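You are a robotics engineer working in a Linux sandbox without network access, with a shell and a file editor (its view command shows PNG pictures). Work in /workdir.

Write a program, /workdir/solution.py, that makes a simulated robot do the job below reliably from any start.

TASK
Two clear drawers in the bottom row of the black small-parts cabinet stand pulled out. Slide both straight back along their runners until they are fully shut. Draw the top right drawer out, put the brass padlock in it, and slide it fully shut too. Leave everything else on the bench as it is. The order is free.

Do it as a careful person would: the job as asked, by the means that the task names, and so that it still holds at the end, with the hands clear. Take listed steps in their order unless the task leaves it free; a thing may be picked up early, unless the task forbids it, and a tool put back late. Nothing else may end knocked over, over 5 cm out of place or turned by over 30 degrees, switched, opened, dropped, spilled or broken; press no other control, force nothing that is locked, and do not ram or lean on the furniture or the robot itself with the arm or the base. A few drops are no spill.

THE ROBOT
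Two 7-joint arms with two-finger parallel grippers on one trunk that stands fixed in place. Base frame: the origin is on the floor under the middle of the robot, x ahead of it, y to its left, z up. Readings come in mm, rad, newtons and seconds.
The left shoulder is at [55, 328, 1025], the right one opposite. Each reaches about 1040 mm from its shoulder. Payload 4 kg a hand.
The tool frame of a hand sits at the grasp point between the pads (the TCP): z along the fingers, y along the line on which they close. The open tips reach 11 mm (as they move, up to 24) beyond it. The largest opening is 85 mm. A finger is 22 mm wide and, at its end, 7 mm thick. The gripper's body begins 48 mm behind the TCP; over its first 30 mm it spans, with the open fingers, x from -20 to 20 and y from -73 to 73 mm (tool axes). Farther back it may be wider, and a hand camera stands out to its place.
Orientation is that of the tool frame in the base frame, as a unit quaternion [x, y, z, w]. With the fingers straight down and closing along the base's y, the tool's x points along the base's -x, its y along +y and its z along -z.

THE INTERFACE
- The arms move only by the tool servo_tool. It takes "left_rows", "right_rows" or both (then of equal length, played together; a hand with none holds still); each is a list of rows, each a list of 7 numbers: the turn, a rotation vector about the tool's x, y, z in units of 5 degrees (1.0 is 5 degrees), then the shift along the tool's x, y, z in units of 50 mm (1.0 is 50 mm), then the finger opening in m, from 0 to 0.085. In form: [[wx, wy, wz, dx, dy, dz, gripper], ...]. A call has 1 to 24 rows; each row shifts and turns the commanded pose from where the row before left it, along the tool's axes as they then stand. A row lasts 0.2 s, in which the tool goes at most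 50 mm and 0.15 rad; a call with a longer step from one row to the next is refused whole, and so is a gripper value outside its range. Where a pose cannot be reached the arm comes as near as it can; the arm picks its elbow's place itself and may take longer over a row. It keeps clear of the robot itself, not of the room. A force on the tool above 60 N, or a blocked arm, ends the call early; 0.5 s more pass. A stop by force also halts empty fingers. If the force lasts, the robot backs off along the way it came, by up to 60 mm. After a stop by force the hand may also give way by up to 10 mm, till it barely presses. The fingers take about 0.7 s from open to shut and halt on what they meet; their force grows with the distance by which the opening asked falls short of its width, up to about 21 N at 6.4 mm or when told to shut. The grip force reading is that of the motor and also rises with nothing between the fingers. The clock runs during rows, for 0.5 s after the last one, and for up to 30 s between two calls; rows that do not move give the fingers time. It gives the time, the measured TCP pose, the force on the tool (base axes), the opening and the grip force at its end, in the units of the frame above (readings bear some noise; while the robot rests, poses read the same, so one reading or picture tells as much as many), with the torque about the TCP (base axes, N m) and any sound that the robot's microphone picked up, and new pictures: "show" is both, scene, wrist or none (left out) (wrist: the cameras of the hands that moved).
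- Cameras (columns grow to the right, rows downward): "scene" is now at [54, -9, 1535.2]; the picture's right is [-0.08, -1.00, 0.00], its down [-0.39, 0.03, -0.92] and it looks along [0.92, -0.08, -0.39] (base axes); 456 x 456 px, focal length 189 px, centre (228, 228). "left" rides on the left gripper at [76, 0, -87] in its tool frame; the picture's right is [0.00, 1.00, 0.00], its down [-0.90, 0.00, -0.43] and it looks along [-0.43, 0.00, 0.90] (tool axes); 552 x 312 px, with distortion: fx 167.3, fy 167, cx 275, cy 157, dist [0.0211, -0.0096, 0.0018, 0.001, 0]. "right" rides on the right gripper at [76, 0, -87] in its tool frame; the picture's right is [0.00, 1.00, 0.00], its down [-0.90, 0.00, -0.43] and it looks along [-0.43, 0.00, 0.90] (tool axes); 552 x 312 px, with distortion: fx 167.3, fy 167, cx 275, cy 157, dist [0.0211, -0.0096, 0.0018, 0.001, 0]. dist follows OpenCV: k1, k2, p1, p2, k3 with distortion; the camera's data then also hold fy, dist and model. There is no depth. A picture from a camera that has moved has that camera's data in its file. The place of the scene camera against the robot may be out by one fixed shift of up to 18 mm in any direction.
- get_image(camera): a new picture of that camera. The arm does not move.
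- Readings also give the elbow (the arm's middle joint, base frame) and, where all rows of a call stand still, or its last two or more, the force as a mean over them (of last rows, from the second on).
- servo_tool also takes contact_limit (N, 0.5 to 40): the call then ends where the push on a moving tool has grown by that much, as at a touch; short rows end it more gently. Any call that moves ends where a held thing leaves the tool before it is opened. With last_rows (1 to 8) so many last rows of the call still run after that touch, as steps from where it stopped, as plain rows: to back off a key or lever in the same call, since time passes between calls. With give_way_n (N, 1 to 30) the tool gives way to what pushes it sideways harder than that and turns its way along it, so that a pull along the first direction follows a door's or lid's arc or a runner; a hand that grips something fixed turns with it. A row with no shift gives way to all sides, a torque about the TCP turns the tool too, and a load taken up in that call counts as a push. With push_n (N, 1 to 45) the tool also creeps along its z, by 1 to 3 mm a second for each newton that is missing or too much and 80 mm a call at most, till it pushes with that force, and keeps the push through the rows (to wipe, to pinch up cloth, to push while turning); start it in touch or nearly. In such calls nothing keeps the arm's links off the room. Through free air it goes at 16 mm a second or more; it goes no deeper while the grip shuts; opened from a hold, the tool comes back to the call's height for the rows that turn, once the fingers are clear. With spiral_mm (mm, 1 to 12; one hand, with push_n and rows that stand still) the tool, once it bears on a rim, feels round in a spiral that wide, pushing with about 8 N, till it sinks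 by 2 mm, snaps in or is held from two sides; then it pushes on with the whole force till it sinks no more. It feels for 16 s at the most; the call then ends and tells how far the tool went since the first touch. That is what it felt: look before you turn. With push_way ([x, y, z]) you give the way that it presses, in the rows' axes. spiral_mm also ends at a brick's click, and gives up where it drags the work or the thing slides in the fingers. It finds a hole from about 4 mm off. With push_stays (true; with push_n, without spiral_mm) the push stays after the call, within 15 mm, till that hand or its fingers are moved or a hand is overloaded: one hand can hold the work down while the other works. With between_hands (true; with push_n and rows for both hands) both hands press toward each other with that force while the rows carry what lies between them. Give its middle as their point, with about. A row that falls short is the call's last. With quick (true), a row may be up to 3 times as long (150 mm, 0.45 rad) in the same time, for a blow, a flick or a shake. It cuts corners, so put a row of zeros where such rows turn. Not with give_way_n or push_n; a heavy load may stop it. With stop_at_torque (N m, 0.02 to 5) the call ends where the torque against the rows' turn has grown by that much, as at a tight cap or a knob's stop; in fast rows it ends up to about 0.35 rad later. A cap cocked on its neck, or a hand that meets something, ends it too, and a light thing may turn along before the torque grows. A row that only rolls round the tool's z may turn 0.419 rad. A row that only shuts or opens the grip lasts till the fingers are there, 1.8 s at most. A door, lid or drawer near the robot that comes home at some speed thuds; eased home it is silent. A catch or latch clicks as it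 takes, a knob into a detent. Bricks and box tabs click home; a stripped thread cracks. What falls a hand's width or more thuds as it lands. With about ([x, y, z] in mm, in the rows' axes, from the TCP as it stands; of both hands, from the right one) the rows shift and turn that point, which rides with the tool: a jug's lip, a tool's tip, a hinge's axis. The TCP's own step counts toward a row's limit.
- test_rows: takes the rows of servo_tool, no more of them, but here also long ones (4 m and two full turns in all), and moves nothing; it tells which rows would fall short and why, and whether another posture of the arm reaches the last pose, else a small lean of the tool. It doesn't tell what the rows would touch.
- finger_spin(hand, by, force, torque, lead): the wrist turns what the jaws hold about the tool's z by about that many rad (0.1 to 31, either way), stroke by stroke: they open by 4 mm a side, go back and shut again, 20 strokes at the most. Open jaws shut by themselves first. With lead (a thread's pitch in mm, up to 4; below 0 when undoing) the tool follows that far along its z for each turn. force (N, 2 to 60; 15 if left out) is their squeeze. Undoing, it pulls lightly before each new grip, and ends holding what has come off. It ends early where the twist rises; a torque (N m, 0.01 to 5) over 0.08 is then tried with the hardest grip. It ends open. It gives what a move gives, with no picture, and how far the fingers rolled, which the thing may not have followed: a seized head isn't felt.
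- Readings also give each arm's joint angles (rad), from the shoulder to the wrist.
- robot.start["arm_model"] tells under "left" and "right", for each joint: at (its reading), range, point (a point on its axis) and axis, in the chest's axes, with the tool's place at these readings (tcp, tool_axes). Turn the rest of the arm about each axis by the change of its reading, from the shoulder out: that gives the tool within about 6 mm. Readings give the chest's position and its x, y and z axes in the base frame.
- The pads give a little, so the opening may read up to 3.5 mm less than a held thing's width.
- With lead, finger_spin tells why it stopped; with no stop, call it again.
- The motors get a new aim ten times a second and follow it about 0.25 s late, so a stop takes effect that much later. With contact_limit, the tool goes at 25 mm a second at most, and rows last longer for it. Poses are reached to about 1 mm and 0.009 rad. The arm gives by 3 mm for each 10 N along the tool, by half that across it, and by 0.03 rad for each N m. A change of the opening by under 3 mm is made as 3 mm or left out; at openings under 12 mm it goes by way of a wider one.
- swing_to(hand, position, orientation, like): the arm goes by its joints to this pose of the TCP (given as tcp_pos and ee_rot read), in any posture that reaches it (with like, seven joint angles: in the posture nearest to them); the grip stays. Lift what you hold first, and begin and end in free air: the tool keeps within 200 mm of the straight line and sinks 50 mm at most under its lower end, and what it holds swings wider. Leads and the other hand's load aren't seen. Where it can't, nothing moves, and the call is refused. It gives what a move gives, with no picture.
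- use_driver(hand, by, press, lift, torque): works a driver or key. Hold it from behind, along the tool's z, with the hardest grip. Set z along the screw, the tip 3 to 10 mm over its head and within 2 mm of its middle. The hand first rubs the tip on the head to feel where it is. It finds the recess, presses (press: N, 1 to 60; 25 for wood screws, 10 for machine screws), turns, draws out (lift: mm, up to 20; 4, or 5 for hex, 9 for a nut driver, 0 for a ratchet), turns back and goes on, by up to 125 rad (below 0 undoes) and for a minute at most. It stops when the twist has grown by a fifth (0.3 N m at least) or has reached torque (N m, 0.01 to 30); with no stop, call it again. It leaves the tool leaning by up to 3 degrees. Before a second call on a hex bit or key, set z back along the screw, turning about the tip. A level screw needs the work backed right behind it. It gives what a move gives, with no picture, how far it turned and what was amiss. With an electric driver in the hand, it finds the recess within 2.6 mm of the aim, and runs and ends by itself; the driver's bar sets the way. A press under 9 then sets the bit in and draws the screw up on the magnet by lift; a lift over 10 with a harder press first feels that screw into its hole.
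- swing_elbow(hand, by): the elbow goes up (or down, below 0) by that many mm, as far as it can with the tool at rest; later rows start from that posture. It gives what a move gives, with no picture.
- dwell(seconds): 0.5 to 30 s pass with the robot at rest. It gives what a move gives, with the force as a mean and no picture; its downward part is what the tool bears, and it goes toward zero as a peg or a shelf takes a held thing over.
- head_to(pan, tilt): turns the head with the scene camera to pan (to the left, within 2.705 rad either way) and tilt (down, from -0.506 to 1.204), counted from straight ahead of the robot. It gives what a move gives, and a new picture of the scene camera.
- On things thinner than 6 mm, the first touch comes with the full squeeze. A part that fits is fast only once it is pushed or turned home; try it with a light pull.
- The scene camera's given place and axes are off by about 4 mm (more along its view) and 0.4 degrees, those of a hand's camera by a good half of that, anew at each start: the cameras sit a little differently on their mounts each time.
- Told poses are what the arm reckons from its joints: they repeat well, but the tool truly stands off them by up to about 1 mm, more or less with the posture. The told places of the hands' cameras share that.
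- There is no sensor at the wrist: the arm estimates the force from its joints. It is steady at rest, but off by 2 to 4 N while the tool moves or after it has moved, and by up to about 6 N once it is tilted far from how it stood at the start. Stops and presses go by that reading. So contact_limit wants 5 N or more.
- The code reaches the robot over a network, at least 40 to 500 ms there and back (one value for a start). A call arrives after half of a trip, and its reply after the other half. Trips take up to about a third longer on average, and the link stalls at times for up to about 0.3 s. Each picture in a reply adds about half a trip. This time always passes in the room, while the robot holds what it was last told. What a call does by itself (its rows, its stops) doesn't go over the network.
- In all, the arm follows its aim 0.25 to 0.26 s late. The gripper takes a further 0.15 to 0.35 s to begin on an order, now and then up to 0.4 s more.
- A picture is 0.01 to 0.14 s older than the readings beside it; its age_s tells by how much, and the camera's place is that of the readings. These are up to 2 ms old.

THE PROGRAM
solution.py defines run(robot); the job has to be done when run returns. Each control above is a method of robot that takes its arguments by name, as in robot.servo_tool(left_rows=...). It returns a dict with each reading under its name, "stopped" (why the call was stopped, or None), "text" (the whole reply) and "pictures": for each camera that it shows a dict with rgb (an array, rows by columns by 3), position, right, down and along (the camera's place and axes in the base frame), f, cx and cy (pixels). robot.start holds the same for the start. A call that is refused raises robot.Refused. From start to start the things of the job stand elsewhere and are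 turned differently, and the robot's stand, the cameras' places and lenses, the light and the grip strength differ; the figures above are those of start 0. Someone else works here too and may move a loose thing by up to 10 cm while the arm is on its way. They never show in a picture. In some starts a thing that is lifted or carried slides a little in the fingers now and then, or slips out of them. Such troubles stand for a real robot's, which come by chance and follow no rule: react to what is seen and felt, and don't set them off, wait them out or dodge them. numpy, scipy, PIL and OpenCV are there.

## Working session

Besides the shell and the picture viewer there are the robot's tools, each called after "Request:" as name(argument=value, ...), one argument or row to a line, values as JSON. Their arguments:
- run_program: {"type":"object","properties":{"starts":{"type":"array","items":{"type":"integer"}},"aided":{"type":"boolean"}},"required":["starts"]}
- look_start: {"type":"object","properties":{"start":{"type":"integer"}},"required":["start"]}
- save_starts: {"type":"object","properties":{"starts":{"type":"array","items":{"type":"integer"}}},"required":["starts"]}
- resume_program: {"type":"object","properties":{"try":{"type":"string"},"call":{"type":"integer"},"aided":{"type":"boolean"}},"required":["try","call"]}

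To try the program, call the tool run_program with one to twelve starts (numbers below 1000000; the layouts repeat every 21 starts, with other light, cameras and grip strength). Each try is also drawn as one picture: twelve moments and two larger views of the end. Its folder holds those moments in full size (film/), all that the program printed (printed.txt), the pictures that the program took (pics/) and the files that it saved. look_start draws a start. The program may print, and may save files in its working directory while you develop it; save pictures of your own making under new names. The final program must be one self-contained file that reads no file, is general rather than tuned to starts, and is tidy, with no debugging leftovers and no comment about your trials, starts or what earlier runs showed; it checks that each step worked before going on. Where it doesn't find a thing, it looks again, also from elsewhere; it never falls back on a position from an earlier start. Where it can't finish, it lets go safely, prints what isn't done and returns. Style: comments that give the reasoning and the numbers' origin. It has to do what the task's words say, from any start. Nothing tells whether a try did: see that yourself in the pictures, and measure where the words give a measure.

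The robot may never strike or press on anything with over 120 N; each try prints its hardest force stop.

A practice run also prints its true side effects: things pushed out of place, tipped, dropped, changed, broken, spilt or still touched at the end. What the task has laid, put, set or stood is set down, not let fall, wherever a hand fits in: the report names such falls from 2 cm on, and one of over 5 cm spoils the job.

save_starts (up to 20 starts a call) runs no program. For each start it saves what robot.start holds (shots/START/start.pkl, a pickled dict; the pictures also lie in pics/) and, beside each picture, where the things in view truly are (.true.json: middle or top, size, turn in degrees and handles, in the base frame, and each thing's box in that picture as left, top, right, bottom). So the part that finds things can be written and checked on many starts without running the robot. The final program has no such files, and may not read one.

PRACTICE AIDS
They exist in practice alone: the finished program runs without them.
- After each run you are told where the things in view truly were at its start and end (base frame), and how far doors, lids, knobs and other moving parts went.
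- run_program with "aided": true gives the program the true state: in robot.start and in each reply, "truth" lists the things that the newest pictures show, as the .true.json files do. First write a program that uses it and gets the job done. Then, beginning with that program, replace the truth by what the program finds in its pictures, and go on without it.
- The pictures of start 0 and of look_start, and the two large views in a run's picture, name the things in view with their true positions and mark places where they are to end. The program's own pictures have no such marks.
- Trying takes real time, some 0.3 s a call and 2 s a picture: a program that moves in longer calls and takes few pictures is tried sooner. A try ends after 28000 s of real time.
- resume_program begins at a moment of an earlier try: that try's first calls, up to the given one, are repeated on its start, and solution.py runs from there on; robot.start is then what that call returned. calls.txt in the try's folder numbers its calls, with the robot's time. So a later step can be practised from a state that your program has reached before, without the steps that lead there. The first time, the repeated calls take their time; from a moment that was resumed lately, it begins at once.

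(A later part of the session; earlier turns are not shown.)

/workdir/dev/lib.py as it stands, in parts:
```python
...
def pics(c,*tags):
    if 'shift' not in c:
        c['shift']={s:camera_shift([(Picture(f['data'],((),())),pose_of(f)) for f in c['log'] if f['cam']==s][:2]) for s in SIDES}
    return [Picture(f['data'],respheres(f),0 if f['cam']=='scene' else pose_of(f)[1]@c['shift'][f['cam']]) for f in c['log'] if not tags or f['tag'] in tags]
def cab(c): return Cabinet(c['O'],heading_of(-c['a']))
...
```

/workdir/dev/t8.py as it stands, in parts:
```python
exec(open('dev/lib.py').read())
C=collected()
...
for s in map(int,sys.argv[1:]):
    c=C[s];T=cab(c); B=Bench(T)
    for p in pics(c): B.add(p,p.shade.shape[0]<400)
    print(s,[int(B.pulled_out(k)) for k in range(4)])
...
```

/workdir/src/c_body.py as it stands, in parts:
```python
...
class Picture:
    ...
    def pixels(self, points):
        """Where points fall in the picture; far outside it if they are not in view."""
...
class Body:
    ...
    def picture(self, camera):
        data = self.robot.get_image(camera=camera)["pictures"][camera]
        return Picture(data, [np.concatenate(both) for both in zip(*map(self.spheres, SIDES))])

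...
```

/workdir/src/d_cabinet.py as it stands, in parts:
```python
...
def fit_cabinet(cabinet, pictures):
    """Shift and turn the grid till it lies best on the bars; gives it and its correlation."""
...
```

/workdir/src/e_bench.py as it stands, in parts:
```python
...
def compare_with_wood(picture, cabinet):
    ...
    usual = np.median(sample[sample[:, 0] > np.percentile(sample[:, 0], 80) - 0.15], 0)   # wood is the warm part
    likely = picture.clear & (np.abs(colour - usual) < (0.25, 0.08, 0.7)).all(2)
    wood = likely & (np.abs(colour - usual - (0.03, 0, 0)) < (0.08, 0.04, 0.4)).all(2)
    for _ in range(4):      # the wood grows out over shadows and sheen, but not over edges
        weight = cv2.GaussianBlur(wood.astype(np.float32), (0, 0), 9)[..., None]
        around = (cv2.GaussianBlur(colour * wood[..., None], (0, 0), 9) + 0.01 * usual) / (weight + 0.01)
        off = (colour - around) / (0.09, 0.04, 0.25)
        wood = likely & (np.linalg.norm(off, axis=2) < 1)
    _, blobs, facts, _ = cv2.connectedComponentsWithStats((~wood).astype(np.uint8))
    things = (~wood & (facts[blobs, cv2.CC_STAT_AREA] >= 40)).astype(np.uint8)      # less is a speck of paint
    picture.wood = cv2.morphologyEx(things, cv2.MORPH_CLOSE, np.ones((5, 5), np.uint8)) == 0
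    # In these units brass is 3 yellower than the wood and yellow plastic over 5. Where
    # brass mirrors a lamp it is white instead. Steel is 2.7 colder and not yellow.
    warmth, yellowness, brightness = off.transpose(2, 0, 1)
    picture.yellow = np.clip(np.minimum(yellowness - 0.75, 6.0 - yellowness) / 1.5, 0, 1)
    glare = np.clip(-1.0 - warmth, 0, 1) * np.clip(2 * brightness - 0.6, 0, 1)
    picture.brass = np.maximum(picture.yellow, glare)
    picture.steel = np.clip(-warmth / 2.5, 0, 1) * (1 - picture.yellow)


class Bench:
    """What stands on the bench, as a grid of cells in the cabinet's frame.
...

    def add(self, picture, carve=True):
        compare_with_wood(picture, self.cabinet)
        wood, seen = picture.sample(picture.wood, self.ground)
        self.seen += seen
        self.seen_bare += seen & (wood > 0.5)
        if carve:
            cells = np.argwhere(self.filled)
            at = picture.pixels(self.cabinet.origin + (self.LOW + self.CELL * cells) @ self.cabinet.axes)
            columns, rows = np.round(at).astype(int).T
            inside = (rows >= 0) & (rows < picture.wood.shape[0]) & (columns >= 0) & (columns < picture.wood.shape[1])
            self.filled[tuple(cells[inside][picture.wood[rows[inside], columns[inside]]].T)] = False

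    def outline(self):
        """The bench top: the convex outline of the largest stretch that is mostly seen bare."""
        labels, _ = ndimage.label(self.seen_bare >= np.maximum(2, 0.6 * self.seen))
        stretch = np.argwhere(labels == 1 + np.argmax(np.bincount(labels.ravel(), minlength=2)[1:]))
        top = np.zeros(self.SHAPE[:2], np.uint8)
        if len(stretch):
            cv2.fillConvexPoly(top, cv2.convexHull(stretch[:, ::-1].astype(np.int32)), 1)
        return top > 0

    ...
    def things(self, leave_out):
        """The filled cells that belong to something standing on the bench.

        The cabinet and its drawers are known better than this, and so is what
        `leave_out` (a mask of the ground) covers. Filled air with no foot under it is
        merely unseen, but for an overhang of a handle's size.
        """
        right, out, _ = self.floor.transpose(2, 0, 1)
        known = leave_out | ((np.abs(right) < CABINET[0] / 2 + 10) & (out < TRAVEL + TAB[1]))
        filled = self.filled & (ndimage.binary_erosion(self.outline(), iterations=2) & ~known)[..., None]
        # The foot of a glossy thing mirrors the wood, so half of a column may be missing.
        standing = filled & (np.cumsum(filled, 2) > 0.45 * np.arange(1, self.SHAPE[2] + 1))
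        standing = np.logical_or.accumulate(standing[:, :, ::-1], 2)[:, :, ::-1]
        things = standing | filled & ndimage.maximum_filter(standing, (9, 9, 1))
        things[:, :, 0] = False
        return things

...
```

View /workdir/view/m.png

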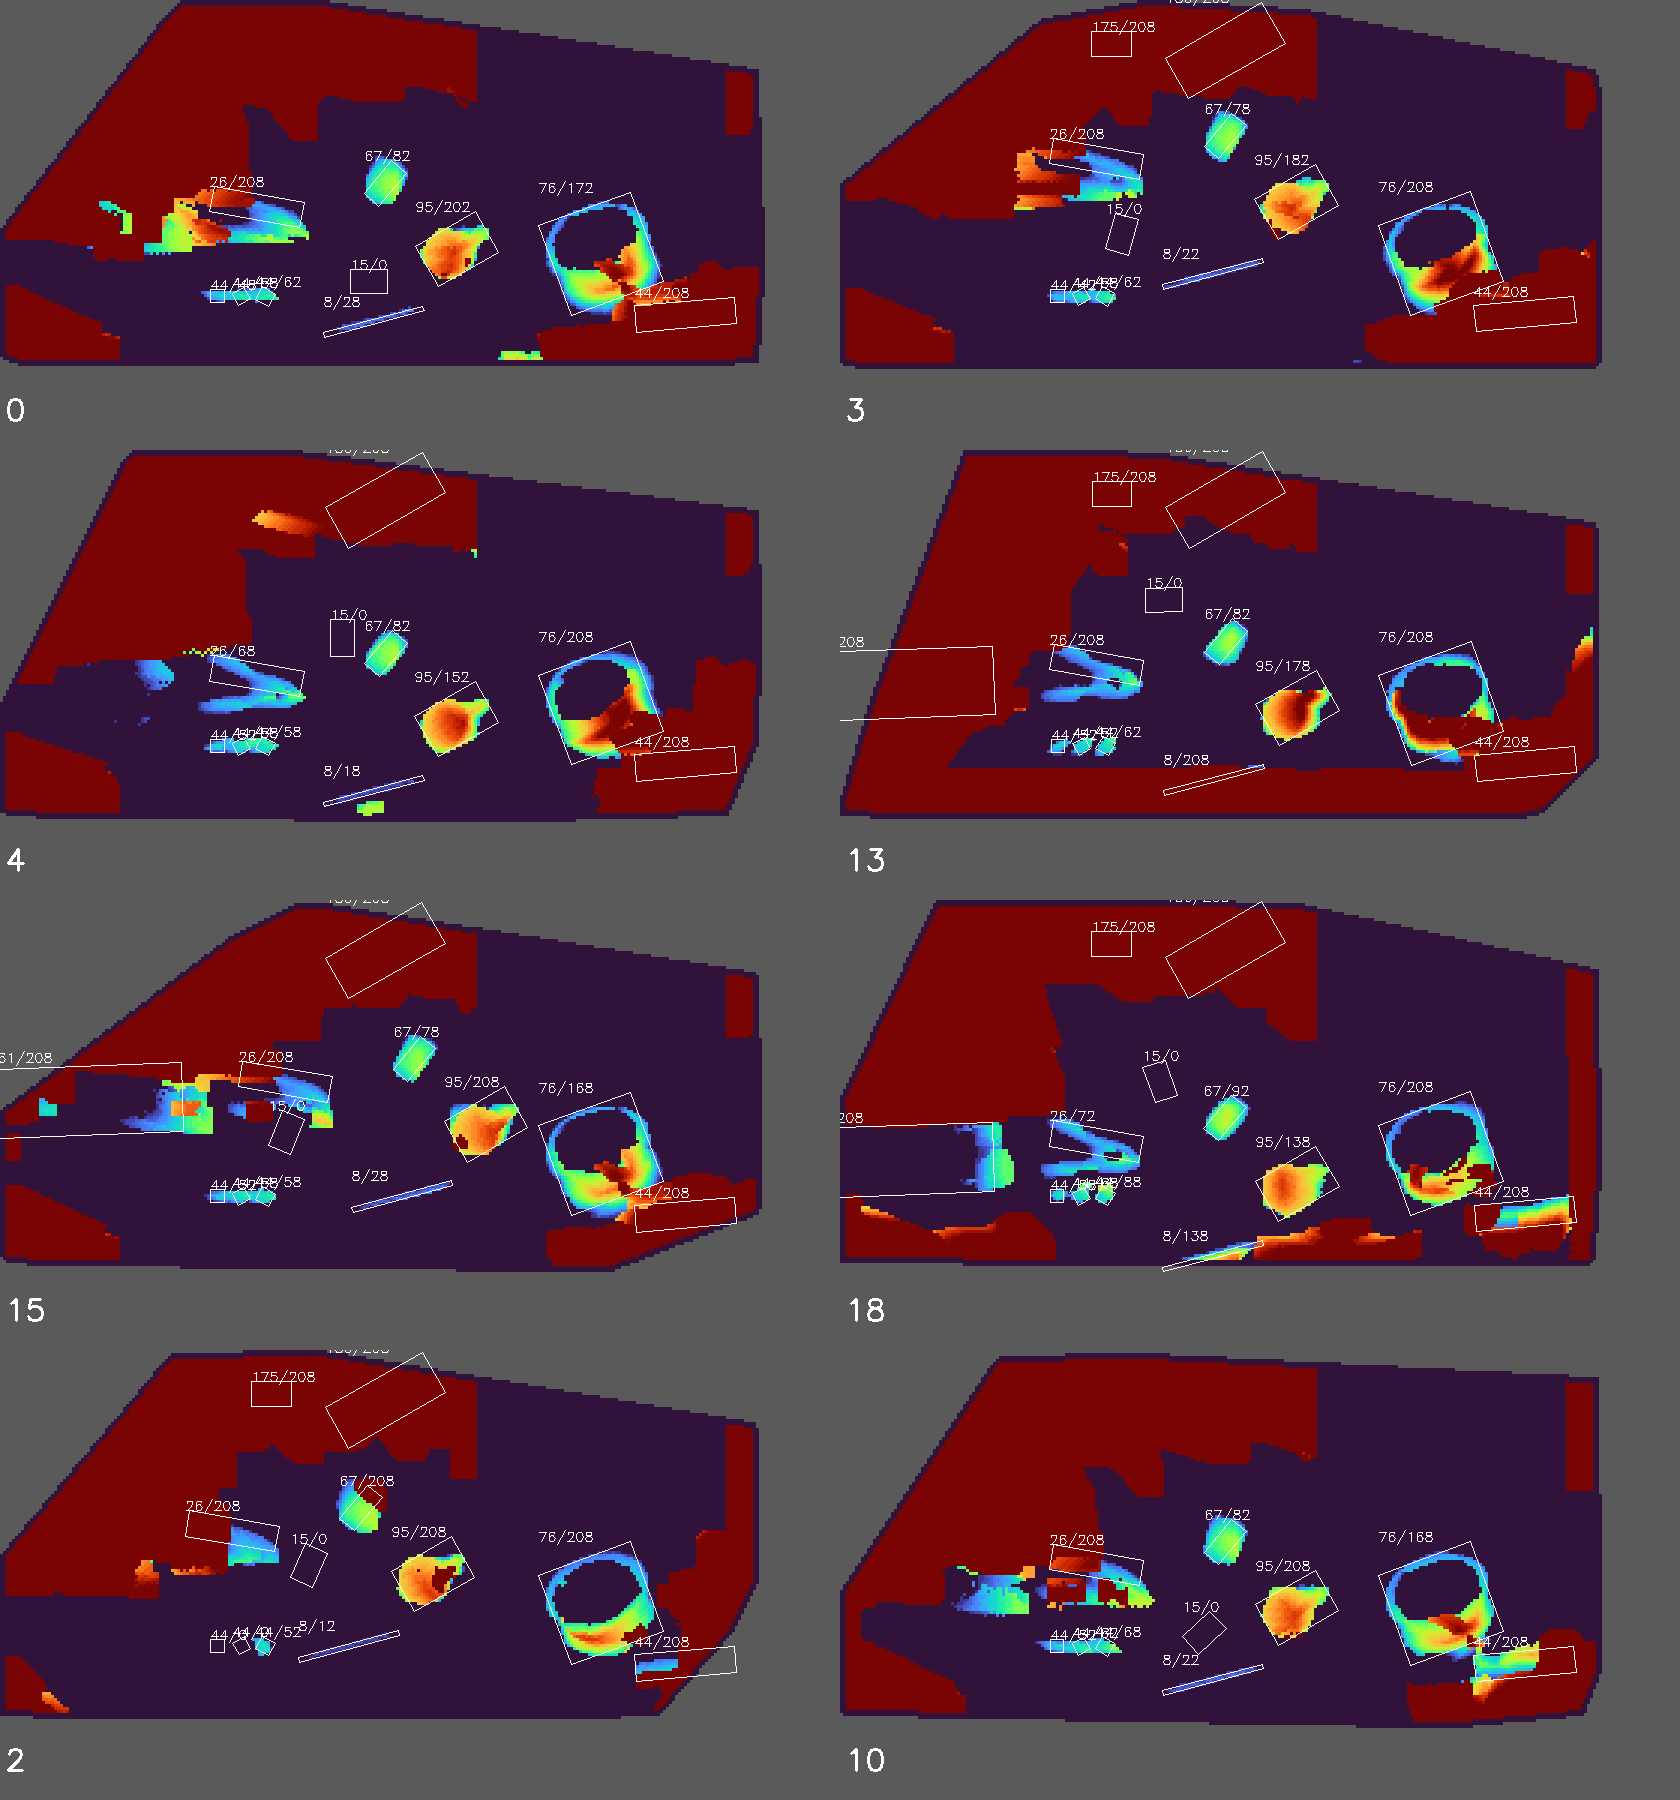

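```bash
cd /workdir; python - <<'E'
s=open('src/e_bench.py').read()
a=s.index('        # The foot of a glossy'); b=s.index('        things = standing')
s=s[:a]+'''        # The foot of a glossy thing mirrors the wood, so its lowest 40 mm may be missing.
        filled[:, :, :8] = np.logical_or.accumulate(filled[:, :, 7::-1], 2)[:, :, ::-1]
        standing = np.logical_and.accumulate(filled, 2)
'''+s[b:]
a=s.index('    _, blobs, facts'); b=s.index('    # In these units')
s=s[:a]+'''    blobs, _ = ndimage.label(~wood)
    pixel_area = ((cabinet.origin[2] - picture.place[2]) / dip[..., 0] / picture.focal[0]) ** 2
    things = ~wood & (np.bincount(blobs.ravel(), pixel_area.ravel())[blobs] > 200)      # less is a speck of paint
    picture.wood = cv2.morphologyEx(things.astype(np.uint8), cv2.MORPH_CLOSE, np.ones((5, 5), np.uint8)) == 0
'''+s[b:]
s=s.replace('''    def add(self, picture, carve=True):''','''    def add(self, picture):''')
a=s.index('        if carve:'); b=s.index('    def outline')
s=s[:a]+'''        cells = np.argwhere(self.filled)
        points = self.cabinet.origin + (self.LOW + self.CELL * cells) @ self.cabinet.axes
        near = np.linalg.norm(points - picture.place, axis=1) < 5.5 * picture.focal[0]   # 5.5 mm a pixel
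        columns, rows = np.round(picture.pixels(points)).astype(int).T
        inside = near & (rows >= 0) & (rows < picture.wood.shape[0]) & (columns >= 0) & (columns < picture.wood.shape[1])
        self.filled[tuple(cells[inside][picture.wood[rows[inside], columns[inside]]].T)] = False

'''+s[b:]
open('src/e_bench.py','w').write(s)
s=open('dev/lib.py').read()
s+='''
def bench_of(c,n=None):
    T=cab(c); B=Bench(T)
    for p in pics(c)[:n]:
        if p.shade.shape[0]>400: p.place=p.place+T.origin-fit_cabinet(T,[p])[0].origin
        B.add(p)
    return B
'''
open('dev/lib.py','w').write(s)
s=open('dev/t8.py').read()
s=s.replace("B=Bench(T)\n    for p in pics(c): B.add(p,p.shade.shape[0]<400)","B=bench_of(c)")
open('dev/t8.py','w').write(s)
E
python dev/t8.py 0 3 4 13 15 18 2 10
```

```text
0 [95, 95, 15, 15]
3 [95, 95, 15, 15]
4 [100, 100, 15, 15]
13 [100, 105, 15, 15]
15 [100, 100, 15, 15]
18 [100, 100, 15, 15]
2 [100, 100, 15, 15]
10 [95, 95, 15, 15]
```

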